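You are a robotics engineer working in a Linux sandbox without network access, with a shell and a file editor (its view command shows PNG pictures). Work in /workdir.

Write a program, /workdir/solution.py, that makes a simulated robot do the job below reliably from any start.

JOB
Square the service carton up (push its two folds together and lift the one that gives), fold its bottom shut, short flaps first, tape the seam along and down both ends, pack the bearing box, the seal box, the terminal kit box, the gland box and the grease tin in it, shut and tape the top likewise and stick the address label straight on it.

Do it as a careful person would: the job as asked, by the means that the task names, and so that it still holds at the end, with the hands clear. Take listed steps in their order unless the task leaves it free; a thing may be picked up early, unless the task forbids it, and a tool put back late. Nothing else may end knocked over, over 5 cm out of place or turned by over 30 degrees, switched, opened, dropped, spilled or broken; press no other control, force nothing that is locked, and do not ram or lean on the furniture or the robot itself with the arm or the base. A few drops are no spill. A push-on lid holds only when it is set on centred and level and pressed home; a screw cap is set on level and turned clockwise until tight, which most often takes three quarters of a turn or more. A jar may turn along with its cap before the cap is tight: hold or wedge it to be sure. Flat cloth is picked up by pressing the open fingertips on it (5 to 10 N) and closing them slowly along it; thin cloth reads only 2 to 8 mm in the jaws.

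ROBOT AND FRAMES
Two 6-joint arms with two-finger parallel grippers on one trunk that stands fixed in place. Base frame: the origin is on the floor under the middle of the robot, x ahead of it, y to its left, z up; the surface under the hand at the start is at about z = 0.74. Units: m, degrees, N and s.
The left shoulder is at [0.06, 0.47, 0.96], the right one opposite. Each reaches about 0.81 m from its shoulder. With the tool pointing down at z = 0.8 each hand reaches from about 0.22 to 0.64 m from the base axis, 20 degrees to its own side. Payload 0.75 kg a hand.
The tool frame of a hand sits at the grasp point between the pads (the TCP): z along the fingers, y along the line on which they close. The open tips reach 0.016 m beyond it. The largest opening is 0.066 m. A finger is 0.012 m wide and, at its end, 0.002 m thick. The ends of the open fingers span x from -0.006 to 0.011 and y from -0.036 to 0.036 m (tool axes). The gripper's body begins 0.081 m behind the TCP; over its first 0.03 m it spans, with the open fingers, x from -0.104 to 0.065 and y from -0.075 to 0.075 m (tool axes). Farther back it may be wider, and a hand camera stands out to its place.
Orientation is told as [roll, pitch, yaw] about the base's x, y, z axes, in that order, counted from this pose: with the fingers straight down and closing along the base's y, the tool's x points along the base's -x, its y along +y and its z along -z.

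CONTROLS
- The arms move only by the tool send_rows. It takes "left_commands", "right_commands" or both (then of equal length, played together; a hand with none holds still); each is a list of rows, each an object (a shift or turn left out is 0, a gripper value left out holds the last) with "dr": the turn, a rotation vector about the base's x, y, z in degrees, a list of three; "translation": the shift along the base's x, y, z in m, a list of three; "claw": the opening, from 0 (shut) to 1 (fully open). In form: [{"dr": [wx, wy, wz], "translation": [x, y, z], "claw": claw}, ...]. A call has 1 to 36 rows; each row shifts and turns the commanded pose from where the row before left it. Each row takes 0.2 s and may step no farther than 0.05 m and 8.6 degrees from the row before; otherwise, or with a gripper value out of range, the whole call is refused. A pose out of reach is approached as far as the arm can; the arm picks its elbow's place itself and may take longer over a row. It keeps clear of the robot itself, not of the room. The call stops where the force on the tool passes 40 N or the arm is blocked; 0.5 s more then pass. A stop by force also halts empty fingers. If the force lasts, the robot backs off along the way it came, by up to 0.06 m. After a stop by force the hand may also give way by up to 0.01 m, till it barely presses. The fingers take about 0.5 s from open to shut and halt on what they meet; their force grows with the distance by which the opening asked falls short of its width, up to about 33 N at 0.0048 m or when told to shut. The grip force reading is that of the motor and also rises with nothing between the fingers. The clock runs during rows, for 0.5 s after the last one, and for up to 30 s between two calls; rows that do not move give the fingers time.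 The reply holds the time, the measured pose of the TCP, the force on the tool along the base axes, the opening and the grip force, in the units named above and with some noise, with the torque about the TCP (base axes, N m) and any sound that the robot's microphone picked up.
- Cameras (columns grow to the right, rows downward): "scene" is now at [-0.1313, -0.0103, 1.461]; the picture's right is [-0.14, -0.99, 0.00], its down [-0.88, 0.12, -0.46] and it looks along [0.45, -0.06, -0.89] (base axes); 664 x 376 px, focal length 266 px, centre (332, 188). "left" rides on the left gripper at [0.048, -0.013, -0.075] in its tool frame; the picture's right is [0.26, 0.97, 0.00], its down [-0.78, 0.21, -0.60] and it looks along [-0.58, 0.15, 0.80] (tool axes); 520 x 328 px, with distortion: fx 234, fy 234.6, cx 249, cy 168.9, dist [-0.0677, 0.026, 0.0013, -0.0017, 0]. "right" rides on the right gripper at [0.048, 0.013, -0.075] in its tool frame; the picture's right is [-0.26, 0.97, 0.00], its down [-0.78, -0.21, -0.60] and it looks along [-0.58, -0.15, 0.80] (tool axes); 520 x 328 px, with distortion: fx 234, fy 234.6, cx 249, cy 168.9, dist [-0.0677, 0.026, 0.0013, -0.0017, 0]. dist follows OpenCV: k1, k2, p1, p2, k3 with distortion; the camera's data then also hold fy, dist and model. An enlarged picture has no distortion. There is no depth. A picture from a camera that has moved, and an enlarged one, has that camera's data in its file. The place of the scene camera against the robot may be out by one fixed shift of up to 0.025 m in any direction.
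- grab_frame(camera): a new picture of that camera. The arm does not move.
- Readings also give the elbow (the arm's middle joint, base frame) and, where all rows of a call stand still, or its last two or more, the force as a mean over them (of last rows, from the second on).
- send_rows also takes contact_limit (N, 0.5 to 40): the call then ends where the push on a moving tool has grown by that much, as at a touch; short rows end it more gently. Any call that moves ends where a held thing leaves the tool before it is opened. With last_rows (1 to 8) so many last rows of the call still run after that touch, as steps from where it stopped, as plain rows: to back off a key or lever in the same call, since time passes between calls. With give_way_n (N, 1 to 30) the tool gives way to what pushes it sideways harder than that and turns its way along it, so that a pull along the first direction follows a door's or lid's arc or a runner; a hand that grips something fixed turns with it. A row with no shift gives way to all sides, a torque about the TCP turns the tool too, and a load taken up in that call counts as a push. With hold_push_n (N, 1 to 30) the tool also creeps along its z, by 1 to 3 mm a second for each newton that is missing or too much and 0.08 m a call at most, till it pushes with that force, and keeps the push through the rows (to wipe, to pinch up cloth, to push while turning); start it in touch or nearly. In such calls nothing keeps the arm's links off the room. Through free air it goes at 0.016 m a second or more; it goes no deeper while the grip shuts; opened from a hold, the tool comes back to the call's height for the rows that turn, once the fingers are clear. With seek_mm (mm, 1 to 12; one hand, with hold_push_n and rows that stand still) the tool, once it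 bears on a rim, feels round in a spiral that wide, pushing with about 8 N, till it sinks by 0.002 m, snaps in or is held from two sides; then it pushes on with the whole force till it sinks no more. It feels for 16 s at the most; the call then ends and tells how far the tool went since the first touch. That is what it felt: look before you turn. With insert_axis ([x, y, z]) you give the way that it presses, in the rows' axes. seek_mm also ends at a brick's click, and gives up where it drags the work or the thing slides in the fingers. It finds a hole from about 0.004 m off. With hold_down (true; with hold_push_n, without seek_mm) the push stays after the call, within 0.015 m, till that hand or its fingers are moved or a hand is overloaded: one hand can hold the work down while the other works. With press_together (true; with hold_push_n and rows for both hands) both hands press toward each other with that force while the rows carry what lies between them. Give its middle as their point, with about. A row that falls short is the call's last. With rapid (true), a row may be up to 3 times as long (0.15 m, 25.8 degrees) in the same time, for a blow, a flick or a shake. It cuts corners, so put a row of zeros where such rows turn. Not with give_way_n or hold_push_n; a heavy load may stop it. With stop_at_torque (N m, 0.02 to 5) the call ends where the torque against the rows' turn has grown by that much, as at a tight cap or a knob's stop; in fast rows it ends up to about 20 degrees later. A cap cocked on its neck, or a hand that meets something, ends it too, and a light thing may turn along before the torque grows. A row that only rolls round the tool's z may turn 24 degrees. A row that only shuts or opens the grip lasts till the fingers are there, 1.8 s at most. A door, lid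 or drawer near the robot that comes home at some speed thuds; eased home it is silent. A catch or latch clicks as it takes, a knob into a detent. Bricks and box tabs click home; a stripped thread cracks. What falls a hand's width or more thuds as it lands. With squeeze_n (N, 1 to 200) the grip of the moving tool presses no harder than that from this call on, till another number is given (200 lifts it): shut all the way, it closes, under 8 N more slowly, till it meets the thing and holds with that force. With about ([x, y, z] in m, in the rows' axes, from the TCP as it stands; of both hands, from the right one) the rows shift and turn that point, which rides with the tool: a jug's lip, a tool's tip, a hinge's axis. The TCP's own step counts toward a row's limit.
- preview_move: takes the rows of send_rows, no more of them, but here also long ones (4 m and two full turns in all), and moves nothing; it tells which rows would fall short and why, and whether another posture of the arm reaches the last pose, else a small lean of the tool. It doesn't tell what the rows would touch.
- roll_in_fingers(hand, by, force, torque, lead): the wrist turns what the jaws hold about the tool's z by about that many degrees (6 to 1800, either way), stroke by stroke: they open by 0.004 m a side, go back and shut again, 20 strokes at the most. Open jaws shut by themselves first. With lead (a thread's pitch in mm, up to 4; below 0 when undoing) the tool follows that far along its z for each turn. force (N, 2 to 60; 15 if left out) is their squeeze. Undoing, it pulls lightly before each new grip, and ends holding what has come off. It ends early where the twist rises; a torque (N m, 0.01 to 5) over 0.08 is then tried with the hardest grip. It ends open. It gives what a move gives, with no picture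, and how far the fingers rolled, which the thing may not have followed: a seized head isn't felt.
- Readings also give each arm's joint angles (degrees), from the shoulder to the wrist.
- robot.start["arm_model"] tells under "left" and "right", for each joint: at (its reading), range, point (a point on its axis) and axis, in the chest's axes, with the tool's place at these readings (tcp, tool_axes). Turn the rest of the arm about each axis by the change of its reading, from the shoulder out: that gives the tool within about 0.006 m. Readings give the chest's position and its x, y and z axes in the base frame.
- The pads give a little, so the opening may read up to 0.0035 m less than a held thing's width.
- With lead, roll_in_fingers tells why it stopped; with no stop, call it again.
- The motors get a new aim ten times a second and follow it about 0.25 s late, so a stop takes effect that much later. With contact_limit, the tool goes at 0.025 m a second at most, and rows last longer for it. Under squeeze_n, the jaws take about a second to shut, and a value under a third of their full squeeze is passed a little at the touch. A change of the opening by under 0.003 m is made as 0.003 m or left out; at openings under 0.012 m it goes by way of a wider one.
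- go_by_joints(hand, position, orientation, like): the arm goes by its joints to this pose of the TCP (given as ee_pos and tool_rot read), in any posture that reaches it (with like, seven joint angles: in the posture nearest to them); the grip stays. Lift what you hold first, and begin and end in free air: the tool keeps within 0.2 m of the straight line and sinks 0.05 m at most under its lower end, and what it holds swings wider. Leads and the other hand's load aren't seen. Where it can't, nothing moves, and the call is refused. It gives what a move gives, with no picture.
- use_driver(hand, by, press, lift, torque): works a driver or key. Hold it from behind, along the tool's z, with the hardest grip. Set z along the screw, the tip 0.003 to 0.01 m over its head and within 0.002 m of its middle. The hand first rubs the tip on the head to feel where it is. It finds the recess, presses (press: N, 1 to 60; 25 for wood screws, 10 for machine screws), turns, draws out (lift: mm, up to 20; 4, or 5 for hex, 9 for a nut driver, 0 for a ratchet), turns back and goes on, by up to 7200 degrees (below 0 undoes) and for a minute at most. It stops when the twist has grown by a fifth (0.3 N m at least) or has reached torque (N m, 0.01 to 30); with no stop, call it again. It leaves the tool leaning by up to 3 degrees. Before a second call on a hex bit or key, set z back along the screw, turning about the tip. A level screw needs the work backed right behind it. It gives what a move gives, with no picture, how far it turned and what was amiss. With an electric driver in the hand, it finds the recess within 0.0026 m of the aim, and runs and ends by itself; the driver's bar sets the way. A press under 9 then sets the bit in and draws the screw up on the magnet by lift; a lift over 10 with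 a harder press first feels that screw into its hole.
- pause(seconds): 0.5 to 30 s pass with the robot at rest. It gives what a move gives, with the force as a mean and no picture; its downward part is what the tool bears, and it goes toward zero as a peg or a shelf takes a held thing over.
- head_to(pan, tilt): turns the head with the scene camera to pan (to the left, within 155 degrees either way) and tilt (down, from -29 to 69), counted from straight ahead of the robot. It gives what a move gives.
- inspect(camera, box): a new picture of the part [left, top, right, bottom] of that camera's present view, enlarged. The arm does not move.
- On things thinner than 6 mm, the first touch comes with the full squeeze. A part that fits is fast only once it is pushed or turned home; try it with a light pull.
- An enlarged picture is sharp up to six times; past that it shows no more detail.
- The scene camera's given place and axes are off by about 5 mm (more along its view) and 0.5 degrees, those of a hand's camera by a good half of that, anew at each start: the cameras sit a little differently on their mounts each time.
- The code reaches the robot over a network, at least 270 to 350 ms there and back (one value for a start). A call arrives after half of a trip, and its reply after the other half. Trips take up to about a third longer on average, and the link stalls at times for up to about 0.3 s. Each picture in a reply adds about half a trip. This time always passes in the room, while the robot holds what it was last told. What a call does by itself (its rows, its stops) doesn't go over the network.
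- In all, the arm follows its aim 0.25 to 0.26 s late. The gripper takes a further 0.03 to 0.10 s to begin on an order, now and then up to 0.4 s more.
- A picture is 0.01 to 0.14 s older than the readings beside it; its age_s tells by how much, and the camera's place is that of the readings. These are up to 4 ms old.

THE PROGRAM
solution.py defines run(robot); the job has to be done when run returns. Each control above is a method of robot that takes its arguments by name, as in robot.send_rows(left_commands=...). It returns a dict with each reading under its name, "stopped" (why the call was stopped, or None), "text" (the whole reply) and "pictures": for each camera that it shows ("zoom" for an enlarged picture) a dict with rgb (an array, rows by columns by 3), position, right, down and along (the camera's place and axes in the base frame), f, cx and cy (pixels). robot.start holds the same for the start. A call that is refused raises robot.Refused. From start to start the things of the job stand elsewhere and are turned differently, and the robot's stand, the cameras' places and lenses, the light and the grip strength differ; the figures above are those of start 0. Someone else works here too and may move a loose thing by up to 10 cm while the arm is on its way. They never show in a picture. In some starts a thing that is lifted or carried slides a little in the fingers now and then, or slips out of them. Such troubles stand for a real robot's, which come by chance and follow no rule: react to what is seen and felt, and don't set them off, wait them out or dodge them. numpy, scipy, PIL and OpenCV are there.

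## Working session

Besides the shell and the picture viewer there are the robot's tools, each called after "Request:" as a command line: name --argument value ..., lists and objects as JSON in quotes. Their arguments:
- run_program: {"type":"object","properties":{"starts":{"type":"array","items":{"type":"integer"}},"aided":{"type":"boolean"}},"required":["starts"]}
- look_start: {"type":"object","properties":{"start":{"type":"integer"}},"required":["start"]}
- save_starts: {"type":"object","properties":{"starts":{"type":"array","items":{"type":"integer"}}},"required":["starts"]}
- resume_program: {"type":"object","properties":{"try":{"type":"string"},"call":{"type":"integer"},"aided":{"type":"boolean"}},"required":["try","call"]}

Start 0 reads:
t: 0.0
left_ee_pos: [0.4033, 0.3344, 1.0651]
left_tool_rot: [0.4, 0.8, -0.1]
left_ft_force: [-0.1, 0.2, 0.3]
left_moment: [-0.02, -0.03, 0.02]
left_opening: 0.066
left_gripper_force: 0.1
left_joint angles: [21.6, 2.4, 0.0, 86.1, -0.1, 92.4, 21.5]
left_elbow: [0.127, 0.443, 1.257]
right_ee_pos: [0.2829, -0.0556, 1.0278]
right_tool_rot: [-0.8, 0.5, 0.3]
right_ft_force: [-0.2, 0.6, 0.3]
right_moment: [-0.04, -0.02, 0.03]
right_opening: 0.066
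right_gripper_force: 0.0
right_joint angles: [61.7, 23.6, 0.0, 63.3, 0.0, 94.1, 61.4]
right_elbow: [0.1432, -0.3158, 1.211]
chest position: [0.0002, 0.0, 0.96]
chest axes: [[1.0, 0.0, 0.0], [0.0, 1.0, 0.0], [0.0, 0.0, 1.0]]
head pan, tilt: [-7.8, 62.8]
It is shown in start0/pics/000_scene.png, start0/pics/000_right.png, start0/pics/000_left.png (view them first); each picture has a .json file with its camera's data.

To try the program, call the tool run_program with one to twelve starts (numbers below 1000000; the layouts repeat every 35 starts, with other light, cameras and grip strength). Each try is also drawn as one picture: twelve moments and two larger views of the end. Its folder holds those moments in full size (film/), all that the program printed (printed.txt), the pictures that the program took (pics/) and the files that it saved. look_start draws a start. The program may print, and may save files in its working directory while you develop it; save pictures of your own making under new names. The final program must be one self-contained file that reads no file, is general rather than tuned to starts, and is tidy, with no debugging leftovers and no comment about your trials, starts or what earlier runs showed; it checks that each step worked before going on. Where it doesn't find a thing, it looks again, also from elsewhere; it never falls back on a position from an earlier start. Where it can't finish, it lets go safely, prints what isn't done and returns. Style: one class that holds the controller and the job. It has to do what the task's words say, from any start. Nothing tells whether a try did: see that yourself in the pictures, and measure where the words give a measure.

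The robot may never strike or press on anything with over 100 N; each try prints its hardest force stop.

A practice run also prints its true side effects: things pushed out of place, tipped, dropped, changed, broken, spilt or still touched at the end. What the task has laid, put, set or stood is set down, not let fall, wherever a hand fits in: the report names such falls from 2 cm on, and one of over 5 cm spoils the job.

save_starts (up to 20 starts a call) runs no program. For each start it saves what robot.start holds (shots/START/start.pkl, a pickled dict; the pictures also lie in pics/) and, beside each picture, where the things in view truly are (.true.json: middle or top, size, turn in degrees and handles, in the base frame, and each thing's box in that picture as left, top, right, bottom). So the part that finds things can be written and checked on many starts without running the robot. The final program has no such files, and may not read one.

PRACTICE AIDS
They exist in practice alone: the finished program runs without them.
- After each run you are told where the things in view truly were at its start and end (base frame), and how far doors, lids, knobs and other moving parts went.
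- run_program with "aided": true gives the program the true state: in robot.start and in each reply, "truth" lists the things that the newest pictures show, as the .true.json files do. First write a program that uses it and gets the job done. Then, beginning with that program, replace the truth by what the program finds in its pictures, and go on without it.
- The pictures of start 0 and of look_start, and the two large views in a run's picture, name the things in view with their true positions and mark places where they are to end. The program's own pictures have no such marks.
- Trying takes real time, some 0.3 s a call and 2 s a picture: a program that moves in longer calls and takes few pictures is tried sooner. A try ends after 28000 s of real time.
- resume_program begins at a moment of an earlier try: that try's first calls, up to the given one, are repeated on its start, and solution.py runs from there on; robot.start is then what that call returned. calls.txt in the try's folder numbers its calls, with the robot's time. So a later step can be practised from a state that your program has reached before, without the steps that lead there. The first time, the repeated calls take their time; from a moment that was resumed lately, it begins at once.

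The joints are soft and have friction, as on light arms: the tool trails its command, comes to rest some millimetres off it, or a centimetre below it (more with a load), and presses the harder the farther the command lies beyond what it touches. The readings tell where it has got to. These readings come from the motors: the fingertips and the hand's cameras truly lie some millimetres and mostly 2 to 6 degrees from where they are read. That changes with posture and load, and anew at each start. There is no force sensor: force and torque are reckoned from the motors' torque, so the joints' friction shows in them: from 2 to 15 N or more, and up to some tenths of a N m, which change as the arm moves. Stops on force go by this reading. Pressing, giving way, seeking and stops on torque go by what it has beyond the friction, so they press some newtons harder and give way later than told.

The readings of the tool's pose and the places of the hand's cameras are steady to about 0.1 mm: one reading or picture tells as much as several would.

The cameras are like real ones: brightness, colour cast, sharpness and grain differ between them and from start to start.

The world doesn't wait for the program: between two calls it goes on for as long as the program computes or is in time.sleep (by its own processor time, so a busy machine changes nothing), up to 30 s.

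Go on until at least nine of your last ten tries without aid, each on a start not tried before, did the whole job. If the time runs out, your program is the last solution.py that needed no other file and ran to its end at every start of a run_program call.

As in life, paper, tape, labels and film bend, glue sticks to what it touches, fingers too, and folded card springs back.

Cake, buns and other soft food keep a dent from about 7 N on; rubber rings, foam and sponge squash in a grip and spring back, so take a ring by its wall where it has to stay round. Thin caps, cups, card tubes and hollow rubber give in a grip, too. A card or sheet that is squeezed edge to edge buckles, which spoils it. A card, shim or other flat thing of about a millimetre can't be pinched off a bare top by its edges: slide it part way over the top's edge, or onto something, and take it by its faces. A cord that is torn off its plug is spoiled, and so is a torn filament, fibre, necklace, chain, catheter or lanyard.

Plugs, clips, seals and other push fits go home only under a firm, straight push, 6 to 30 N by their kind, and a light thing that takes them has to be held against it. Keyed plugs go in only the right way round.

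```bash
cd /workdir; ls -laR . | head -50; for f in start0/pics/*.json; do echo $f; cat $f; echo; done; nproc; free -g; python3 -V
```

```text
.:
total 16
drwxr-xr-x  4 agent agent 4096 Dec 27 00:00 .
drwxr-xr-x 22 root  root  4096 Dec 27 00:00 ..
drwxr-xr-x  2 agent agent 4096 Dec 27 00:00 pics
drwxr-xr-x  3 agent agent 4096 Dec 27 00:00 start0

./pics:
total 8
drwxr-xr-x 2 agent agent 4096 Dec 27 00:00 .
drwxr-xr-x 4 agent agent 4096 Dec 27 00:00 ..

./start0:
total 12
drwxr-xr-x 3 agent agent 4096 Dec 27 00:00 .
drwxr-xr-x 4 agent agent 4096 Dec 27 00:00 ..
drwxr-xr-x 2 agent agent 4096 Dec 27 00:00 pics

./start0/pics:
total 828
drwxr-xr-x 2 agent agent   4096 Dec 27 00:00 .
drwxr-xr-x 3 agent agent   4096 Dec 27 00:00 ..
-rw-r--r-- 1 agent agent    275 Jan  1  1970 000_left.json
-rw-r--r-- 1 agent agent 225761 Jan  1  1970 000_left.png
-rw-r--r-- 1 agent agent    279 Jan  1  1970 000_right.json
-rw-r--r-- 1 agent agent 247250 Jan  1  1970 000_right.png
-rw-r--r-- 1 agent agent    199 Jan  1  1970 000_scene.json
-rw-r--r-- 1 agent agent 344384 Jan  1  1970 000_scene.png
start0/pics/000_left.json
{"position": [0.3568, 0.3209, 1.1393], "right": [-0.256, 0.9666, 0.0105], "down": [0.7839, 0.2013, 0.5874], "along": [0.5656, 0.1586, -0.8092], "f": 234.0, "cx": 249.0, "cy": 168.9, "fy": 234.6, "dist": [-0.0677, 0.026, 0.0013, -0.0017, 0], "model": "radial", "age_s": 0.048}
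start0/pics/000_right.json
{"position": [0.2361, -0.0418, 1.1023], "right": [0.2499, 0.9681, -0.0158], "down": [0.7816, -0.1921, 0.5934], "along": [0.5715, -0.1607, -0.8047], "f": 234.0, "cx": 249.0, "cy": 168.9, "fy": 234.6, "dist": [-0.0677, 0.026, 0.0013, -0.0017, 0], "model": "radial", "age_s": 0.034}
start0/pics/000_scene.json
{"position": [-0.1313, -0.0103, 1.461], "right": [-0.1351, -0.9908, 0.0], "down": [-0.8813, 0.1202, -0.457], "along": [0.4528, -0.0617, -0.8895], "f": 265.7, "cx": 332.0, "cy": 188.0, "age_s": 0.044}
2
               total        used        free      shared  buff/cache   available
Mem:               3           0           3           0           0           3
Swap:              0           0           0
Python 3.13.15
```

View /workdir/start0/pics/000_scene.png

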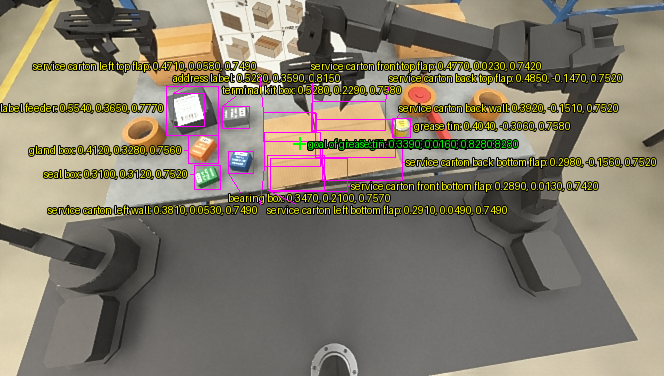

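View /workdir/start0/pics/000_right.png

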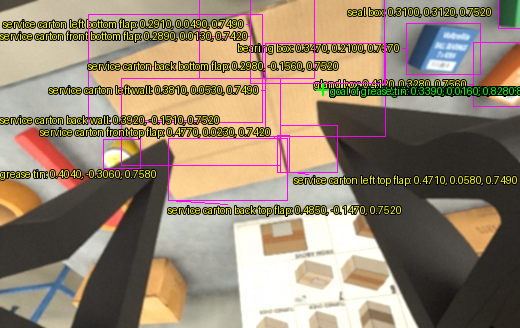

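View /workdir/start0/pics/000_left.png

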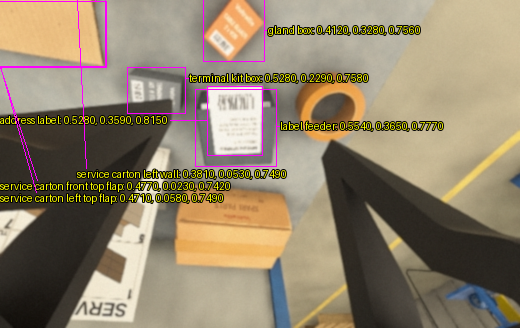

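Request:
save_starts --starts '[0,1,2,3,4,5,6,7,8,9,10,11,12,13,14,15,16,17,18,19]'

```text
shots/0: start.pkl, pics/000_scene.true.json, pics/000_right.true.json, pics/000_left.true.json
shots/1: start.pkl, pics/000_scene.true.json, pics/000_right.true.json, pics/000_left.true.json
shots/2: start.pkl, pics/000_scene.true.json, pics/000_right.true.json, pics/000_left.true.json
shots/3: start.pkl, pics/000_scene.true.json, pics/000_right.true.json, pics/000_left.true.json
shots/4: start.pkl, pics/000_scene.true.json, pics/000_right.true.json, pics/000_left.true.json
shots/5: start.pkl, pics/000_scene.true.json, pics/000_right.true.json, pics/000_left.true.json
shots/6: start.pkl, pics/000_scene.true.json, pics/000_right.true.json, pics/000_left.true.json
shots/7: start.pkl, pics/000_scene.true.json, pics/000_right.true.json, pics/000_left.true.json
shots/8: start.pkl, pics/000_scene.true.json, pics/000_right.true.json, pics/000_left.true.json
shots/9: start.pkl, pics/000_scene.true.json, pics/000_right.true.json, pics/000_left.true.json
shots/10: start.pkl, pics/000_scene.true.json, pics/000_right.true.json, pics/000_left.true.json
shots/11: start.pkl, pics/000_scene.true.json, pics/000_right.true.json, pics/000_left.true.json
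shots/12: start.pkl, pics/000_scene.true.json, pics/000_right.true.json, pics/000_left.true.json
shots/13: start.pkl, pics/000_scene.true.json, pics/000_right.true.json, pics/000_left.true.json
shots/14: start.pkl, pics/000_scene.true.json, pics/000_right.true.json, pics/000_left.true.json
shots/15: start.pkl, pics/000_scene.true.json, pics/000_right.true.json, pics/000_left.true.json
shots/16: start.pkl, pics/000_scene.true.json, pics/000_right.true.json, pics/000_left.true.json
shots/17: start.pkl, pics/000_scene.true.json, pics/000_right.true.json, pics/000_left.true.json
shots/18: start.pkl, pics/000_scene.true.json, pics/000_right.true.json, pics/000_left.true.json
shots/19: start.pkl, pics/000_scene.true.json, pics/000_right.true.json, pics/000_left.true.json
```

Request:
look_start --start 1

```text
t: 0.0
left_ee_pos: [0.3465, 0.2333, 1.0746]
left_tool_rot: [0.5, 0.7, -0.2]
left_ft_force: [-0.5, 0.1, -0.4]
left_moment: [0.0, 0.0, 0.0]
left_opening: 0.066
left_gripper_force: 0.1
left_joint angles: [39.5, 3.0, 0.0, 83.6, 0.1, 94.3, 39.3]
left_elbow: [0.1179, 0.422, 1.2559]
right_ee_pos: [0.3381, -0.0999, 0.9737]
right_tool_rot: [-0.7, 0.5, 0.2]
right_ft_force: [-0.7, 0.0, -0.5]
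right_moment: [0.05, -0.03, 0.0]
right_opening: 0.066
right_gripper_force: 0.0
right_joint angles: [53.1, 22.3, 0.0, 75.6, 0.0, 83.0, 52.8]
right_elbow: [0.1607, -0.3351, 1.215]
chest position: [0.0, 0.0, 0.9597]
chest axes: [[1.0, -0.0004, 0.0], [0.0004, 1.0, 0.0], [0.0, 0.0, 1.0]]
head pan, tilt: [12.2, 59.2]
pictures: runs/002_start1/pics/000_scene.png, runs/002_start1/pics/000_right.png, runs/002_start1/pics/000_left.png
```

```bash
cd /workdir; ls shots/0 shots/0/pics; python3 -c "
import json
d=json.load(open('shots/0/pics/000_scene.true.json'))
print(type(d))
for t in (d if isinstance(d,list) else d.items()): print(t)
"
python3 -c "
import pickle
d=pickle.load(open('shots/0/start.pkl','rb'))
for k,v in d.items():
    if k=='pictures':
        for c,p in v.items(): print(c,{a:(b if a!='rgb' else b.shape) for a,b in p.items()})
    else: print(k,v)
"; pip list 2>/dev/null
```

```text
shots/0:
pics
start.pkl

shots/0/pics:
000_left.json
000_left.png
000_left.true.json
000_right.json
000_right.png
000_right.true.json
000_scene.json
000_scene.png
000_scene.true.json
<class 'dict'>
('time_s', 0.0)
('things', [{'name': 'bearing box', 'centre': [0.347, 0.21, 0.757], 'size': [0.052, 0.052, 0.034], 'yaw': 73.0, 'tilt': 0, 'foot_top_z': [0.74, 0.774], 'box': [228, 151, 253, 173]}, {'name': 'service carton inside', 'top': [0.339, 0.016, 0.828], 'size': [0.228, 0.158], 'yaw': -87.0}, {'name': 'seal box', 'centre': [0.31, 0.312, 0.752], 'size': [0.045, 0.06, 0.024], 'yaw': -159.0, 'tilt': 0, 'foot_top_z': [0.74, 0.764], 'box': [194, 165, 220, 189]}, {'name': 'terminal kit box', 'centre': [0.528, 0.229, 0.758], 'size': [0.05, 0.078, 0.036], 'yaw': 2.0, 'tilt': 0, 'foot_top_z': [0.74, 0.776], 'box': [222, 106, 249, 128]}, {'name': 'gland box', 'centre': [0.412, 0.328, 0.756], 'size':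 [0.048, 0.07, 0.032], 'yaw': 60.0, 'tilt': 0, 'foot_top_z': [0.74, 0.772], 'box': [188, 135, 218, 163]}, {'name': 'grease tin', 'centre': [0.404, -0.306, 0.758], 'size': [0.051, 0.051, 0.037], 'yaw': -88.0, 'tilt': 0, 'foot_top_z': [0.74, 0.777], 'box': [392, 118, 410, 137]}, {'name': 'address label', 'centre': [0.528, 0.359, 0.815], 'size': [0.076, 0.114, 0.0], 'yaw': -75.0, 'tilt': 0, 'foot_top_z': [0.814, 0.816], 'box': [173, 93, 204, 126]}, {'name': 'service carton front bottom flap', 'centre': [0.289, 0.013, 0.742], 'handles': [[0.253, 0.051, 0.742]], 'moves': 'turns', 'axis': [-0.05, 1.0, 0.0], 'pivot': [0.332, 0.016, 0.742], 'now': 0.0, 'shut_open': [90.0, 0.0], 'box': [270, 158, 347, 191]}, {'name': 'service carton left bottom flap', 'centre': [0.291, 0.049, 0.749], 'handles': [[0.258, 0.02, 0.75]], 'moves': 'turns', 'axis': [0.05, -1.0, 0.03], 'pivot': [0.335, 0.051, 0.749], 'now': 0.0, 'shut_open': [90.0, 0.0], 'box': [267, 155, 324, 190]}, {'name': 'service carton back bottom flap', 'centre': [0.298, -0.156, 0.752], 'handles': [[0.265, -0.197, 0.752]], 'moves': 'turns', 'axis': [0.05, -1.0, 0.0], 'pivot': [0.341, -0.154, 0.752], 'now': 0.0, 'shut_open': [90.0, 0.0], 'box': [322, 144, 402, 180]}, {'name': 'service carton left wall', 'centre': [0.381, 0.053, 0.749], 'moves': 'turns', 'axis': [-1.0, -0.05, 0.0], 'pivot': [0.386, -0.032, 0.75], 'now': 2.0, 'shut_open': [90.0, 0.0], 'box': [264, 132, 320, 166]}, {'name': 'service carton back wall', 'centre': [0.392, -0.151, 0.752], 'moves': 'turns', 'axis': [-1.0, -0.05, 0.0], 'pivot': [0.398, -0.271, 0.75], 'now': 178.0, 'shut_open': [90.0, 0.0], 'box': [315, 119, 395, 157]}, {'name': 'label feeder', 'centre': [0.554, 0.365, 0.777], 'size': [0.12, 0.118, 0.075], 'yaw': -75.0, 'tilt': 0, 'foot_top_z': [0.74, 0.815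], 'box': [166, 86, 218, 135]}, {'name': 'service carton front top flap', 'centre': [0.477, 0.023, 0.742], 'handles': [[0.512, 0.025, 0.742]], 'moves': 'turns', 'axis': [0.05, -1.0, 0.0], 'pivot': [0.434, 0.021, 0.742], 'now': 0.0, 'shut_open': [90.0, 0.0], 'box': [311, 113, 316, 131]}, {'name': 'service carton left top flap', 'centre': [0.471, 0.058, 0.749], 'handles': [[0.506, 0.06, 0.749]], 'moves': 'turns', 'axis': [-0.05, 1.0, -0.03], 'pivot': [0.428, 0.056, 0.749], 'now': 0.0, 'shut_open': [90.0, 0.0], 'box': [263, 112, 315, 141]}, {'name': 'service carton back top flap', 'centre': [0.485, -0.147, 0.752], 'handles': [[0.52, -0.145, 0.752]], 'moves': 'turns', 'axis': [-0.05, 1.0, 0.0], 'pivot': [0.442, -0.149, 0.752], 'now': 0.0, 'shut_open': [90.0, 0.0], 'box': [312, 101, 385, 130]}])
stopped None
text t: 0.0
left_ee_pos: [0.4033, 0.3344, 1.0651]
left_tool_rot: [0.4, 0.8, -0.1]
left_ft_force: [-0.1, 0.2, 0.3]
left_moment: [-0.02, -0.03, 0.02]
left_opening: 0.066
left_gripper_force: 0.1
left_joint angles: [21.6, 2.4, 0.0, 86.1, -0.1, 92.4, 21.5]
left_elbow: [0.127, 0.443, 1.257]
right_ee_pos: [0.2829, -0.0556, 1.0278]
right_tool_rot: [-0.8, 0.5, 0.3]
right_ft_force: [-0.2, 0.6, 0.3]
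right_moment: [-0.04, -0.02, 0.03]
right_opening: 0.066
right_gripper_force: 0.0
right_joint angles: [61.7, 23.6, 0.0, 63.3, 0.0, 94.1, 61.4]
right_elbow: [0.1432, -0.3158, 1.211]
chest position: [0.0002, 0.0, 0.96]
chest axes: [[1.0, 0.0, 0.0], [0.0, 1.0, 0.0], [0.0, 0.0, 1.0]]
head pan, tilt: [-7.8, 62.8]
t 0.0
left_ee_pos [0.4033, 0.3344, 1.0651]
left_tool_rot [0.4, 0.8, -0.1]
left_ft_force [-0.1, 0.2, 0.3]
left_moment [-0.02, -0.03, 0.02]
left_opening 0.066
left_gripper_force 0.1
left_joint angles [21.6, 2.4, 0.0, 86.1, -0.1, 92.4, 21.5]
left_elbow [0.127, 0.443, 1.257]
right_ee_pos [0.2829, -0.0556, 1.0278]
right_tool_rot [-0.8, 0.5, 0.3]
right_ft_force [-0.2, 0.6, 0.3]
right_moment [-0.04, -0.02, 0.03]
right_opening 0.066
right_gripper_force 0.0
right_joint angles [61.7, 23.6, 0.0, 63.3, 0.0, 94.1, 61.4]
right_elbow [0.1432, -0.3158, 1.211]
chest position [0.0002, 0.0, 0.96]
chest axes [[1.0, 0.0, 0.0], [0.0, 1.0, 0.0], [0.0, 0.0, 1.0]]
head pan, tilt [-7.8, 62.8]
scene {'position': array([-0.1313, -0.0103,  1.461 ]), 'right': array([-0.1351, -0.9908,  0.    ]), 'down': array([-0.8813,  0.1202, -0.457 ]), 'along': array([ 0.4528, -0.0617, -0.8895]), 'f': 265.7, 'cx': 332.0, 'cy': 188.0, 'age_s': 0.044, 'rgb': (376, 664, 3)}
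right {'position': array([ 0.2361, -0.0418,  1.1023]), 'right': array([ 0.2499,  0.9681, -0.0158]), 'down': array([ 0.7816, -0.1921,  0.5934]), 'along': array([ 0.5715, -0.1607, -0.8047]), 'f': 234.0, 'cx': 249.0, 'cy': 168.9, 'fy': 234.6, 'dist': array([-0.0677,  0.026 ,  0.0013, -0.0017,  0.    ]), 'model': 'radial', 'age_s': 0.034, 'rgb': (328, 520, 3)}
left {'position': array([0.3568, 0.3209, 1.1393]), 'right': array([-0.256 ,  0.9666,  0.0105]), 'down': array([0.7839, 0.2013, 0.5874]), 'along': array([ 0.5656,  0.1586, -0.8092]), 'f': 234.0, 'cx': 249.0, 'cy': 168.9, 'fy': 234.6, 'dist': array([-0.0677,  0.026 ,  0.0013, -0.0017,  0.    ]), 'model': 'radial', 'age_s': 0.048, 'rgb': (328, 520, 3)}
arm_model {'left': {'at': [21.6, 2.44, 0.0, 86.08, -0.06, 92.41, 21.47], 'range': [[-175.0, 175.0], [-104.0, 70.0], [0.0, 0.0], [2.0, 178.0], [-175.0, 175.0], [-105.0, 126.0], [-175.0, 175.0]], 'point': [[0.06, 0.47, -0.0481], [0.06, 0.47, 0.0], [0.06, 0.47, 0.0], [0.1272, 0.4434, 0.2972], [0.3131, 0.3698, 0.3024], [0.406, 0.333, 0.305], [0.4045, 0.3337, 0.2002]], 'axis': [[0.0, 0.0, -1.0], [0.3682, 0.9298, 0.0], [0.0, 0.0, 0.0], [0.3682, 0.9298, 0.0], [-0.9294, 0.368, -0.0259], [0.3681, 0.9298, 0.001], [0.0146, -0.0069, 0.9999]], 'slides': [False, False, False, False, False, False, False], 'tcp': [0.4032, 0.3344, 0.1052], 'tool_axes': [[-0.9999, 0.0015, 0.0139], [0.0016, 1.0, 0.0068], [-0.0138, 0.0069, -0.9999]]}, 'right': {'at': [61.73, 23.56, 0.0, 63.31, 0.03, 94.11, 61.42], 'range': [[-175.0, 175.0], [-104.0, 70.0], [0.0, 0.0], [2.0, 178.0], [-175.0, 175.0], [-105.0, 126.0], [-175.0, 175.0]], 'point': [[0.06, -0.47, -0.048], [0.06, -0.47, 0.0], [0.06, -0.47, 0.0], [0.1426, -0.3163, 0.2512], [0.2372, -0.1404, 0.2621], [0.2845, -0.0525, 0.2676], [0.2836, -0.054, 0.1628]],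 'axis': [[0.0, 0.0, 1.0], [-0.8808, 0.4736, 0.0], [0.0, 0.0, 0.0], [-0.8808, 0.4736, 0.0], [0.4729, 0.8795, 0.0546], [-0.8808, 0.4735, 0.0005], [-0.0086, -0.0148, -0.9999]], 'slides': [False, False, False, False, False, False, False], 'tcp': [0.2829, -0.0554, 0.0678], 'tool_axes': [[-1.0, -0.0046, 0.0079], [-0.0047, 0.9999, -0.0148], [-0.0078, -0.0148, -0.9999]]}}
```

View /workdir/runs/002_start1/pics/000_scene.png

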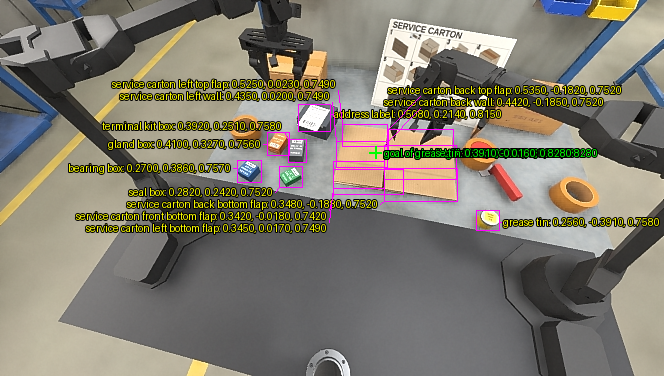

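```bash
cd /workdir; cat > solution.py <<'EOF'
import numpy as np, json
from PIL import Image
def run(robot):
    s=robot.start
    print(json.dumps(s.get('truth'),indent=0).replace('\n',''))
    def mv(dl,dr,n):
        return robot.send_rows(left_commands=[{'translation':list(np.array(dl)/n)}]*n,right_commands=[{'translation':list(np.array(dr)/n)}]*n)
    r=mv(np.array([0.25,0.55,1.1])-s['left_ee_pos'],np.array([0.25,-0.55,1.1])-s['right_ee_pos'],14)
    print(r['text']); print(r.keys()); print(r['pictures'].keys())
    r=robot.head_to(pan=0,tilt=50)
    print(r['text'])
    print(json.dumps(r.get('truth'),indent=0).replace('\n',''))
    for b in ([200,40,460,260],[270,50,400,150],[270,60,340,110],[320,60,390,110],[390,140,490,220],[170,120,280,200],[260,150,410,260]):
        r=robot.inspect(camera='scene',box=b)
        print(r['text'])
        z=r['pictures']['zoom']; print({k:(v if k!='rgb' else v.shape) for k,v in z.items()})
EOF
python3 -c "import cv2,scipy,numpy;print(cv2.__version__,scipy.__version__,numpy.__version__)"; python3 -c "import mujoco" ; python3 -c "import matplotlib"; python3 -c "import torch"; python3 -c "import sklearn"; which gcc g++
```

```text
4.12.0 1.16.1 2.3.5Traceback (most recent call last):
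  File "<string>", line 1, in <module>
    import matplotlib
ModuleNotFoundError: No module named 'matplotlib'
Traceback (most recent call last):
  File "<string>", line 1, in <module>
    import torch
ModuleNotFoundError: No module named 'torch'
Traceback (most recent call last):
  File "<string>", line 1, in <module>
    import sklearn
ModuleNotFoundError: No module named 'sklearn'
which: no gcc in (/usr/local/sbin:/usr/local/bin:/usr/sbin:/usr/bin:/sbin:/bin)
which: no g++ in (/usr/local/sbin:/usr/local/bin:/usr/sbin:/usr/bin:/sbin:/bin)
```

Request:
run_program --starts '[0]' --aided true

```text
start 0: the program ran to its end; ended at 8 s after 9 calls; force stops 0; side effects: none; picture: runs/003_start0/film.png
truly, at the start (base frame, m): bearing box middle [0.347, 0.21, 0.757], turned 73.0 degrees; service carton inside top [0.339, 0.016, 0.828], turned -87.0 degrees; seal box middle [0.31, 0.312, 0.752], turned -159.0 degrees; terminal kit box middle [0.528, 0.229, 0.758], turned 2.0 degrees; gland box middle [0.412, 0.328, 0.756], turned 60.0 degrees; grease tin middle [0.404, -0.306, 0.758], turned -88.0 degrees; address label middle [0.528, 0.359, 0.815], turned -75.0 degrees; service carton front bottom flap middle [0.289, 0.013, 0.742], turned to 0.0 degrees (shut 90.0, open 0.0); service carton left bottom flap middle [0.291, 0.049, 0.749], turned to 0.0 degrees (shut 90.0, open 0.0); service carton back bottom flap middle [0.298, -0.156, 0.752], turned to 0.0 degrees (shut 90.0, open 0.0); service carton left wall middle [0.381, 0.053, 0.749], turned to 2.0 degrees (shut 90.0, open 0.0); service carton back wall middle [0.392, -0.151, 0.752], turned to 178.0 degrees (shut 90.0, open 0.0); label feeder middle [0.554, 0.365, 0.777],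 turned -75.0 degrees; service carton front top flap middle [0.477, 0.023, 0.742], turned to 0.0 degrees (shut 90.0, open 0.0); service carton left top flap middle [0.471, 0.058, 0.749], turned to 0.0 degrees (shut 90.0, open 0.0); service carton back top flap middle [0.485, -0.147, 0.752], turned to 0.0 degrees (shut 90.0, open 0.0)
truly, at the end (base frame, m): service carton middle [0.383, 0.018, 0.742], turned -87.0 degrees; bearing box middle [0.347, 0.21, 0.757], turned 73.0 degrees; service carton inside top [0.339, 0.016, 0.828], turned -87.0 degrees; seal box middle [0.31, 0.312, 0.752], turned -159.0 degrees; terminal kit box middle [0.528, 0.229, 0.758], turned 2.0 degrees; gland box middle [0.412, 0.328, 0.756], turned 60.0 degrees; grease tin middle [0.404, -0.306, 0.758], turned -88.0 degrees; address label middle [0.528, 0.359, 0.815], turned -75.0 degrees; parcel tape roll middle [0.45, -0.615, 0.764], turned -90.0 degrees; parcel tape roll middle [0.49, 0.515, 0.764], turned -90.0 degrees; red tape gun middle [0.466, -0.4, 0.769], turned 5.0 degrees
truly, parts that move: service carton front bottom flap turns from 90 (shut) to 0 (open) degrees: 0 at the start, 0 to 0 on the way, 0 at the end; service carton left bottom flap turns from 90 (shut) to 0 (open) degrees: 0 at the start, 0 to 0 on the way, 0 at the end; service carton back bottom flap turns from 90 (shut) to 0 (open) degrees: 0 at the start, 0 to 0 on the way, 0 at the end; service carton left wall turns from 90 (shut) to 0 (open) degrees: 2 at the start, 2 to 2 on the way, 2 at the end; service carton back wall turns from 90 (shut) to 0 (open) degrees: 178 at the start, 178 to 178 on the way, 178 at the end; service carton front top flap turns from 90 (shut) to 0 (open) degrees: 0 at the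 start, 0 to 0 on the way, 0 at the end; service carton left top flap turns from 90 (shut) to 0 (open) degrees: 0 at the start, 0 to 0 on the way, 0 at the end; service carton back top flap turns from 90 (shut) to 0 (open) degrees: 0 at the start, 0 to 0 on the way, 0 at the end
tape gun","centre": [0.466,-0.4,0.769],"size": [0.307,0.125,0.058],"yaw": 5.0,"tilt": 0,"foot_top_z": [0.74,0.798],"handles": [[0.374,-0.425,0.769]]}]
1.71 times; it has an f, cx and cy of its own
{'position': array([-1.1160e-01, -1.0000e-04,  1.4804e+00]), 'right': array([-7.e-04, -1.e+00,  0.e+00]), 'down': array([-7.651e-01,  5.000e-04, -6.439e-01]), 'along': array([ 6.439e-01, -4.000e-04, -7.651e-01]), 'f': 454.0, 'cx': 335.4, 'cy': 252.9, 'age_s': 0.023, 'rgb': (376, 664, 3)}
3.76 times; it has an f, cx and cy of its own
{'position': array([-1.1160e-01, -1.0000e-04,  1.4804e+00]), 'right': array([-7.e-04, -1.e+00,  0.e+00]), 'down': array([-7.651e-01,  5.000e-04, -6.439e-01]), 'along': array([ 6.439e-01, -4.000e-04, -7.651e-01]), 'f': 998.9, 'cx': 320.7, 'cy': 518.9, 'age_s': 0.047, 'rgb': (376, 664, 3)}
7.52 times; it has an f, cx and cy of its own
{'position': array([-1.1160e-01, -1.0000e-04,  1.4804e+00]), 'right': array([-7.e-04, -1.e+00,  0.e+00]), 'down': array([-7.651e-01,  5.000e-04, -6.439e-01]), 'along': array([ 6.439e-01, -4.000e-04, -7.651e-01]), 'f': 1997.7, 'cx': 535.0, 'cy': 962.6, 'age_s': 0.042, 'rgb': (376, 664, 3)}
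7.52 times; it has an f, cx and cy of its own
{'position': array([-1.1160e-01, -1.0000e-04,  1.4804e+00]), 'right': array([-7.e-04, -1.e+00,  0.e+00]), 'down': array([-7.651e-01,  5.000e-04, -6.439e-01]), 'along': array([ 6.439e-01, -4.000e-04, -7.651e-01]), 'f': 1997.7, 'cx': 159.0, 'cy': 962.6, 'age_s': 0.023, 'rgb': (376, 664, 3)}
4.70 times; it has an f, cx and cy of its own
{'position': array([-1.1160e-01, -1.0000e-04,  1.4804e+00]), 'right': array([-7.e-04, -1.e+00,  0.e+00]), 'down': array([-7.651e-01,  5.000e-04, -6.439e-01]), 'along': array([ 6.439e-01, -4.000e-04, -7.651e-01]), 'f': 1248.6, 'cx': -175.6, 'cy': 225.6, 'age_s': 0.05, 'rgb': (376, 664, 3)}
4.70 times; it has an f, cx and cy of its own
{'position': array([-1.1160e-01, -1.0000e-04,  1.4804e+00]), 'right': array([-7.e-04, -1.e+00,  0.e+00]), 'down': array([-7.651e-01,  5.000e-04, -6.439e-01]), 'along': array([ 6.439e-01, -4.000e-04, -7.651e-01]), 'f': 1248.6, 'cx': 834.9, 'cy': 319.6, 'age_s': 0.032, 'rgb': (376, 664, 3)}
3.42 times; it has an f, cx and cy of its own
{'position': array([-1.1160e-01, -1.0000e-04,  1.4804e+00]), 'right': array([-7.e-04, -1.e+00,  0.e+00]), 'down': array([-7.651e-01,  5.000e-04, -6.439e-01]), 'along': array([ 6.439e-01, -4.000e-04, -7.651e-01]), 'f': 908.1, 'cx': 321.7, 'cy': 129.9, 'age_s': 0.026, 'rgb': (376, 664, 3)}
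```

```bash
cd /workdir; ls -R runs/003_start0; cat runs/003_start0/printed.txt | cut -c1-5000; cat runs/003_start0/calls.txt; python3 -c "import mujoco; print(mujoco.__version__)"; python3 -m pip list 2>/dev/null
```

```text
runs/003_start0:
calls.txt
film
film.png
pics
printed.txt
solution.py

runs/003_start0/film:
00_0s.png
01_0s.png
02_0s.png
03_5s.png
04_5s.png
05_5s.png
06_5s.png
07_5s.png
08_5s.png
09_8s.png
10_8s.png
11_8s.png

runs/003_start0/pics:
000_left.json
000_left.png
000_right.json
000_right.png
000_scene.json
000_scene.png
003_zoom.json
003_zoom.png
005_zoom.json
005_zoom.png
006_zoom.json
006_zoom.png
007_zoom.json
007_zoom.png
008_zoom.json
008_zoom.png
009_zoom.json
009_zoom.png
010_zoom.json
010_zoom.png
[{"name": "bearing box","centre": [0.347,0.21,0.757],"size": [0.052,0.052,0.034],"yaw": 73.0,"tilt": 0,"foot_top_z": [0.74,0.774]},{"name": "service carton inside","top": [0.339,0.016,0.828],"size": [0.228,0.158],"yaw": -87.0},{"name": "seal box","centre": [0.31,0.312,0.752],"size": [0.045,0.06,0.024],"yaw": -159.0,"tilt": 0,"foot_top_z": [0.74,0.764]},{"name": "terminal kit box","centre": [0.528,0.229,0.758],"size": [0.05,0.078,0.036],"yaw": 2.0,"tilt": 0,"foot_top_z": [0.74,0.776]},{"name": "gland box","centre": [0.412,0.328,0.756],"size": [0.048,0.07,0.032],"yaw": 60.0,"tilt": 0,"foot_top_z": [0.74,0.772]},{"name": "grease tin","centre": [0.404,-0.306,0.758],"size": [0.051,0.051,0.037],"yaw": -88.0,"tilt": 0,"foot_top_z": [0.74,0.777]},{"name": "address label","centre": [0.528,0.359,0.815],"size": [0.076,0.114,0.0],"yaw": -75.0,"tilt": 0,"foot_top_z": [0.814,0.816]},{"name": "service carton front bottom flap","centre": [0.289,0.013,0.742],"handles": [[0.253,0.051,0.742]],"moves": "turns","axis": [-0.05,1.0,0.0],"pivot": [0.332,0.016,0.742],"now":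 0.0,"shut_open": [90.0,0.0]},{"name": "service carton left bottom flap","centre": [0.291,0.049,0.749],"handles": [[0.258,0.02,0.75]],"moves": "turns","axis": [0.05,-1.0,0.03],"pivot": [0.335,0.051,0.749],"now": 0.0,"shut_open": [90.0,0.0]},{"name": "service carton back bottom flap","centre": [0.298,-0.156,0.752],"handles": [[0.265,-0.197,0.752]],"moves": "turns","axis": [0.05,-1.0,0.0],"pivot": [0.341,-0.154,0.752],"now": 0.0,"shut_open": [90.0,0.0]},{"name": "service carton left wall","centre": [0.381,0.053,0.749],"moves": "turns","axis": [-1.0,-0.05,0.0],"pivot": [0.386,-0.032,0.75],"now": 2.0,"shut_open": [90.0,0.0]},{"name": "service carton back wall","centre": [0.392,-0.151,0.752],"moves": "turns","axis": [-1.0,-0.05,0.0],"pivot": [0.398,-0.271,0.75],"now": 178.0,"shut_open": [90.0,0.0]},{"name": "label feeder","centre": [0.554,0.365,0.777],"size": [0.12,0.118,0.075],"yaw": -75.0,"tilt": 0,"foot_top_z": [0.74,0.815]},{"name": "service carton front top flap","centre": [0.477,0.023,0.742],"handles": [[0.512,0.025,0.742]],"moves": "turns","axis": [0.05,-1.0,0.0],"pivot": [0.434,0.021,0.742],"now": 0.0,"shut_open": [90.0,0.0]},{"name": "service carton left top flap","centre": [0.471,0.058,0.749],"handles": [[0.506,0.06,0.749]],"moves": "turns","axis": [-0.05,1.0,-0.03],"pivot": [0.428,0.056,0.749],"now": 0.0,"shut_open": [90.0,0.0]},{"name": "service carton back top flap","centre": [0.485,-0.147,0.752],"handles": [[0.52,-0.145,0.752]],"moves": "turns","axis": [-0.05,1.0,0.0],"pivot": [0.442,-0.149,0.752],"now": 0.0,"shut_open": [90.0,0.0]}]
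t: 3.5
left_ee_pos: [0.2521, 0.5516, 1.1036]
left_tool_rot: [0.2, 0.3, 0.0]
left_ft_force: [6.1, 1.4, 3.9]
left_moment: [0.18, -0.19, -0.01]
left_opening: 0.066
left_gripper_force: 0.1
left_joint angles: [-22.7, -27.6, 0.0, 108.0, -0.3, 99.8, -22.8]
left_elbow: [-0.0199, 0.4372, 1.253]
right_ee_pos: [0.2495, -0.5483, 1.1035]
right_tool_rot: [0.2, 0.5, 0.2]
right_ft_force: [-5.0, 1.9, -6.7]
right_moment: [-0.19, -0.26, -0.03]
right_opening: 0.066
right_gripper_force: 0.1
right_joint angles: [-22.4, -28.1, 0.0, 108.4, 0.0, 100.3, -22.7]
right_elbow: [-0.0221, -0.4361, 1.2531]
left joints allow a turn about the tool's z of: [150.0, -190.0]
right joints allow a turn about the tool's z of: [190.0, -150.0]
chest position: [0.0002, 0.0, 0.96]
chest axes: [[1.0, 0.0, 0.0], [0.0, 1.0, 0.0], [0.0, 0.0, 1.0]]
head pan, tilt: [-7.8, 62.8]
dict_keys(['stopped', 'text', 't', 'left_ee_pos', 'left_tool_rot', 'left_ft_force', 'left_moment', 'left_opening', 'left_gripper_force', 'left_joint angles', 'left_elbow', 'right_ee_pos', 'right_tool_rot', 'right_ft_force', 'right_moment', 'right_opening', 'right_gripper_force', 'right_joint angles', 'right_elbow', "left joints allow a turn about the tool's z of", "right joints allow a turn about the tool's z of", 'chest position', 'chest axes', 'head pan, tilt', 'truth', 'pictures'])
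dict_keys([])
t: 5.0
left_ee_pos: [0.2514, 0.5515, 1.1036]
left_tool_rot: [0.0, 0.4, -0.1]
left_ft_force: [4.5, 1.2, 2.6]
left_moment: [0.15, -0.18, 0.03]
left_opening: 0.066
left_gripper_force: 0.0
left_joint angles: [-23.0, -27.6, 0.0, 108.1, -0.1, 100.0, -23.2]
left_elbow: [-0.0189, 0.4362, 1.253]
right_ee_pos: [0.2496, -0.5487, 1.1038]
right_tool_rot: [0.2, 0.5, 0.3]
right_ft_force: [-3.8, 2.1, -4.3]
right_moment: [-0.13, -0.1, -0.04]
right_opening: 0.066
right_gripper_force: 0.0
right_joint angles: [-22.6, -28.0, 0.0, 108.3, 0.0, 100.4, -22.9]
right_elbow: [-0.0221, -0.4361, 1.2531]
chest position: [0.0002, 0.0, 0.96]
chest axes: [[1.0, 0.0, 0.0], [0.0, 1.0, 0.0], [0.0, 0.0, 1.0]]
head pan, tilt: [0.0, 49.9]
[{"name": "bearing box","centre": [0.347,0.21,0.757],"size": [0.052,0.052,0.034],"yaw": 73.0,"tilt": 0,"foot_top_z": [0.74,0.774]},{"name": "service carton inside","top": [0.339,0.016,0.828],"size": [0.228,0.158],"yaw": -87.0},{"name": "seal box","centre": [0.31,0.312,0.752],"size": [0.045,0.06,0.024],"yaw": -159.0,"tilt": 0,"foot_top_z": [0.74,0.764]},{"name": "terminal kit box","centre": [0.528,0.229,0.758],"size": [0.05,0.078,0.036],"yaw": 2.0,"tilt": 0,"foot_top_z": [0.74,0.776]},{"name": "gland box","centre": [0.412,0.328,0.756],"size": [0.048,0.07,0.032],"yaw": 60.0,"tilt": 0,"foot_top_z": [0.74,0.772]},{"name": "grease tin","centre": [0.404,-0.306,0.758],"size": [0.051,0.051,0.037],"yaw": -88.0,"tilt": 0,"foot_top_z": [0.74,0.777]},{"name": "address label","centre": [0.528,0.359,0.815],"size": [0.076,0.114,0.0],"yaw": -75.0,"tilt": 0,"foot_top_z": [0.814,0.816]},{"name": "parcel tape roll","centre": [0.45,-0.615,0.764],"size": [0.108,0.108,0.048],"yaw": -90.0,"tilt": 0,"foot_top_z": [0.74,0.788]},{"name": "parcel tape roll","centre": [0.49,0.515,0.764],"size":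 [0.108,0.108,0.048],"yaw": -90.0,"tilt": 0,"foot_top_z": [0.74,0.788]},{"name": "red tape gun","centre": [0.466,-0.4,0.769],"size": [0.307,0.125,0.058],"yaw": 5.0,"tilt": 0,"foot_top_z": [0.74,0.798],"handles": [[0.374,-0.425,0.769]]}]
1.71 times; it has an f, cx and cy of its own
{'position': array([-1.1160e-01, -1.0000e-04,  1.4804e+00]), 'right': array([-7.e-04, -1.e+00,  0.e+00]), 'down': array([-7.651e-01,  5.000e-04, -6.439e-01]), 'along': array([ 6.439e-01, -4.000e-04, -7.651e-01]), 'f': 454.0, 'cx': 335.4, 'cy': 252.9, 'age_s': 0.023, 'rgb': (376, 664, 3)}
3.76 times; it has an f, cx and cy of its own
{'position': array([-1.1160e-01, -1.0000e-04,  1.4804e+00]), 'right': array([-7.e-04, -1.e+00,  0.e+00]), 'down': array([-7.651e-01,  5.000e-04, -6.439e-01]), 'along': array([ 6.439e-01, -4.000e-04, -7.651e-01]), 'f': 998.9, 'cx': 320.7, 'cy': 518.9, 'age_s': 0.047, 'rgb': (376, 664, 3)}
7.52 times; it has an f, cx and cy of its own
{'position': array([-1.1160e-01, -1.0000e-04,  1.4804e+00]), 'right': array([-7.e-04, -1.e+00,  0.e+00]), 'down': array([-7.651e-01,  5.000e-04, -6.439e-01]), 'along': array([ 6.439e-01, -4.000e-04, -7.651e-01]), 'f': 1997.7, 'cx': 535.0, 'cy': 962.6, 'age_s': 0.042, 'rgb': (376, 664, 3)}
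7.52 times; it has an f, cx and cy of its own
{'position': array([-1.1160e-01, -1.0000e-04,  1.4804e+00]), 'right': array([-7.e-04, -1.e+00,  0.e+00]), 'down': array([-7.651e-01,  5.000e-04, -6.439e-01]), 'along': array([ 6.439e-01, -4.000e-04, -7.651e-01]), 'f': 1997.7, 'cx': 159.0, 'cy': 962.6, 'age_s': 0.023, 'rgb': (376, 664, 3)}
4.70 times; it has an f, cx and cy of its own
{'position': array([-1.1160e-01, -1.0000e-04,  1.4804e+00]), 'right': array([-7.e-04, -1.e+00,  0.e+00]), 'down': array([-7.651e-01,  5.000e-04, -6.439e-01]), 'along': array([ 6.439e-01, -4.000e-04, -7.651e-01]), 'f': 1248.6, 'cx': -175.6, 'cy': 225.6, 'age_s': 0.05, 'rgb': (376, 664, 3)}
4.70 times; it has an f, cx and cy of its own
{'position': array([-1.1160e-01, -1.0000e-04,  1.4804e+00]), 'right': array([-7.e-04, -1.e+00,  0.e+00]), 'down': array([-7.651e-01,  5.000e-04, -6.439e-01]), 'along': array([ 6.439e-01, -4.000e-04, -7.651e-01]), 'f': 1248.6, 'cx': 834.9, 'cy': 319.6, 'age_s': 0.032, 'rgb': (376, 664, 3)}
3.42 times; it has an f, cx and cy of its own
{'position': array([-1.1160e-01, -1.0000e-04,  1.4804e+00]), 'right': array([-7.e-04, -1.e+00,  0.e+00]), 'down': array([-7.651e-01,  5.000e-04, -6.439e-01]), 'along': array([ 6.439e-01, -4.000e-04, -7.651e-01]), 'f': 908.1, 'cx': 321.7, 'cy': 129.9, 'age_s': 0.026, 'rgb': (376, 664, 3)}
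1 3.5 s send_rows
2 5.0 s head_to
3 5.3 s inspect
4 5.8 s inspect
5 6.2 s inspect
6 6.7 s inspect
7 7.2 s inspect
8 7.7 s inspect
9 8.1 s inspect
3.10.0
```

View /workdir/runs/003_start0/film.png

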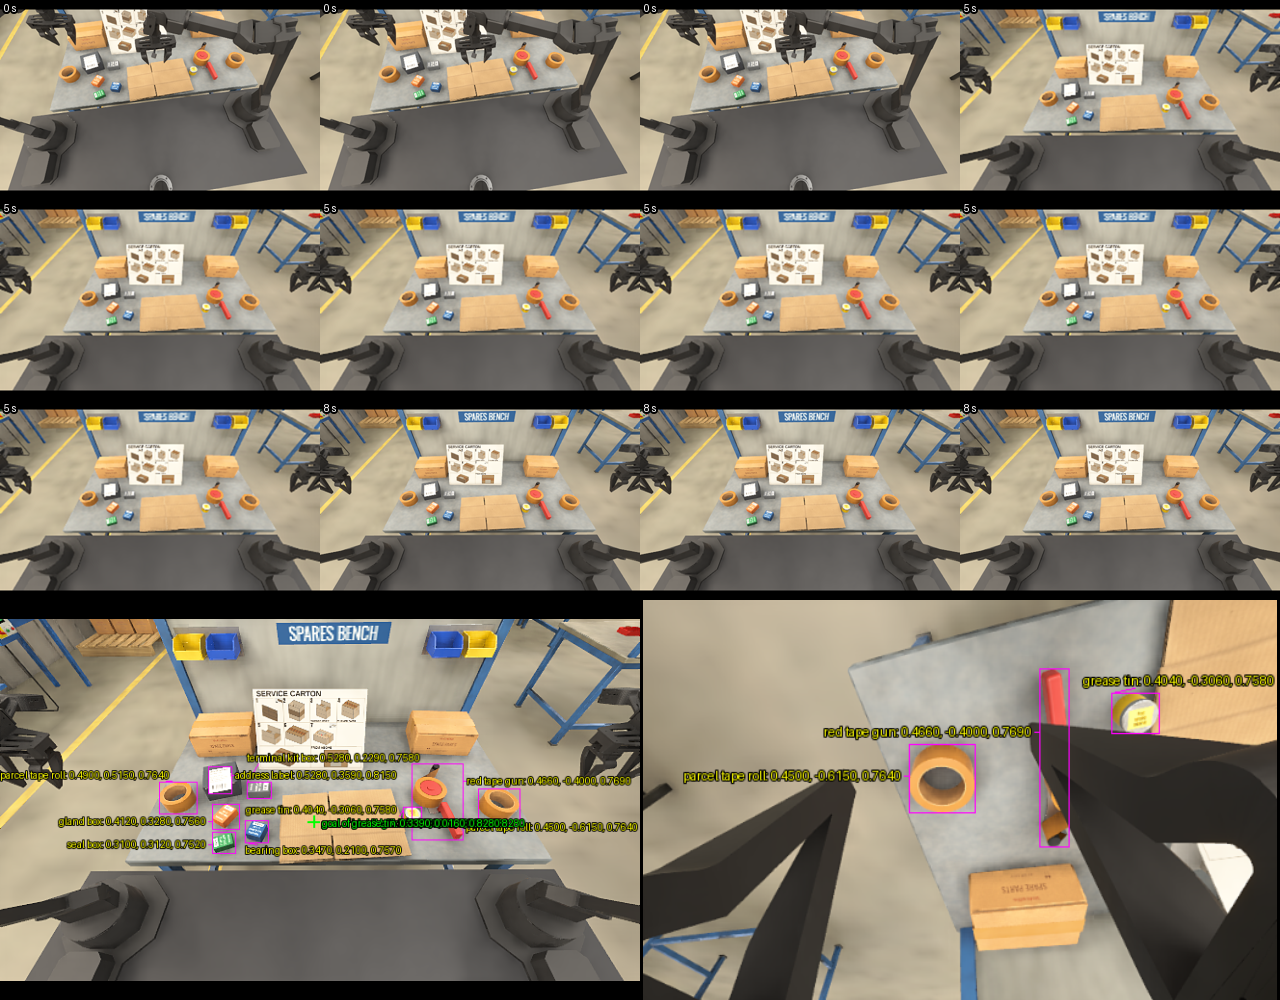

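View /workdir/runs/003_start0/pics/006_zoom.png

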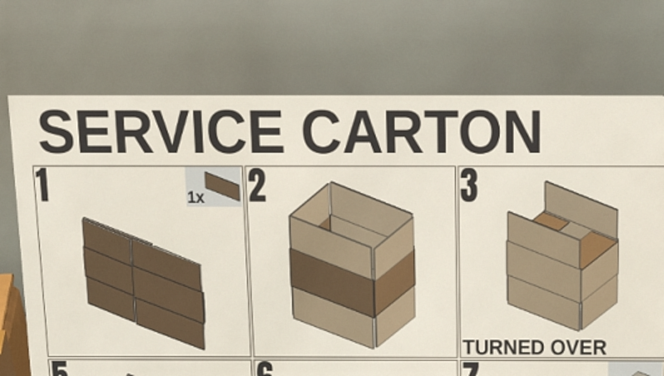

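View /workdir/runs/003_start0/pics/005_zoom.png

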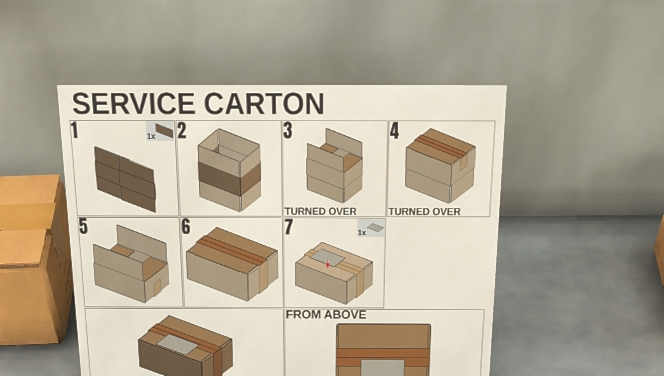

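View /workdir/runs/003_start0/pics/008_zoom.png

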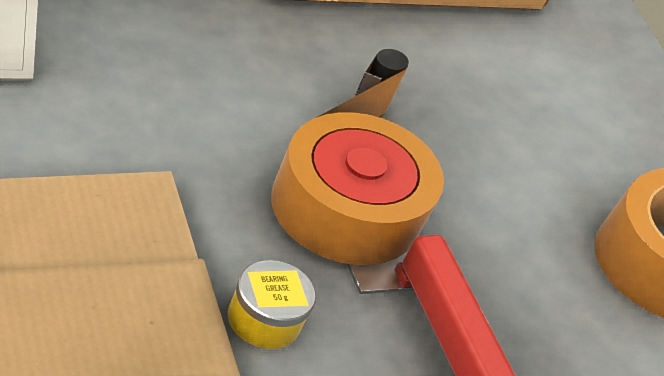

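View /workdir/runs/003_start0/pics/009_zoom.png

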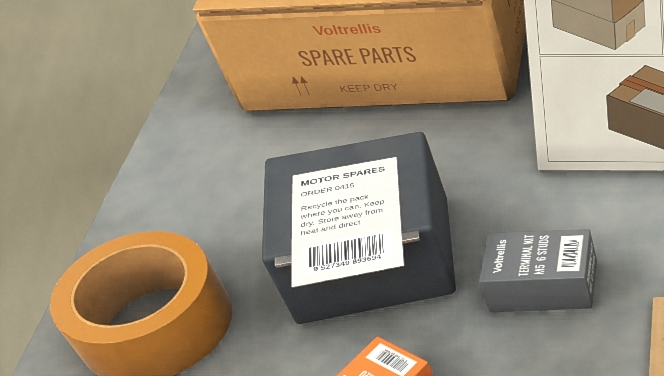

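View /workdir/runs/003_start0/pics/010_zoom.png

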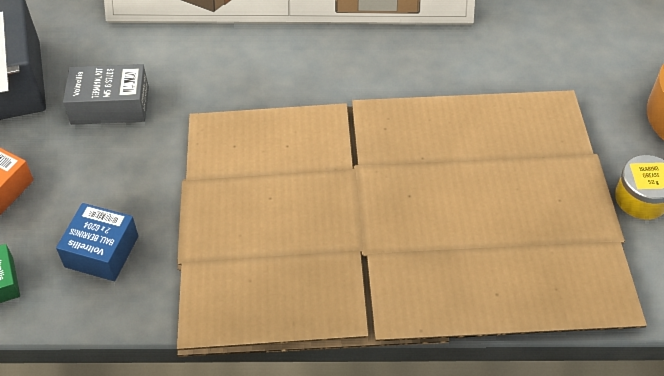

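Request:
save_starts --starts '[20,21,22,23,24]'

```text
shots/20: start.pkl, pics/000_scene.true.json, pics/000_right.true.json, pics/000_left.true.json
shots/21: start.pkl, pics/000_scene.true.json, pics/000_right.true.json, pics/000_left.true.json
shots/22: start.pkl, pics/000_scene.true.json, pics/000_right.true.json, pics/000_left.true.json
shots/23: start.pkl, pics/000_scene.true.json, pics/000_right.true.json, pics/000_left.true.json
shots/24: start.pkl, pics/000_scene.true.json, pics/000_right.true.json, pics/000_left.true.json
```

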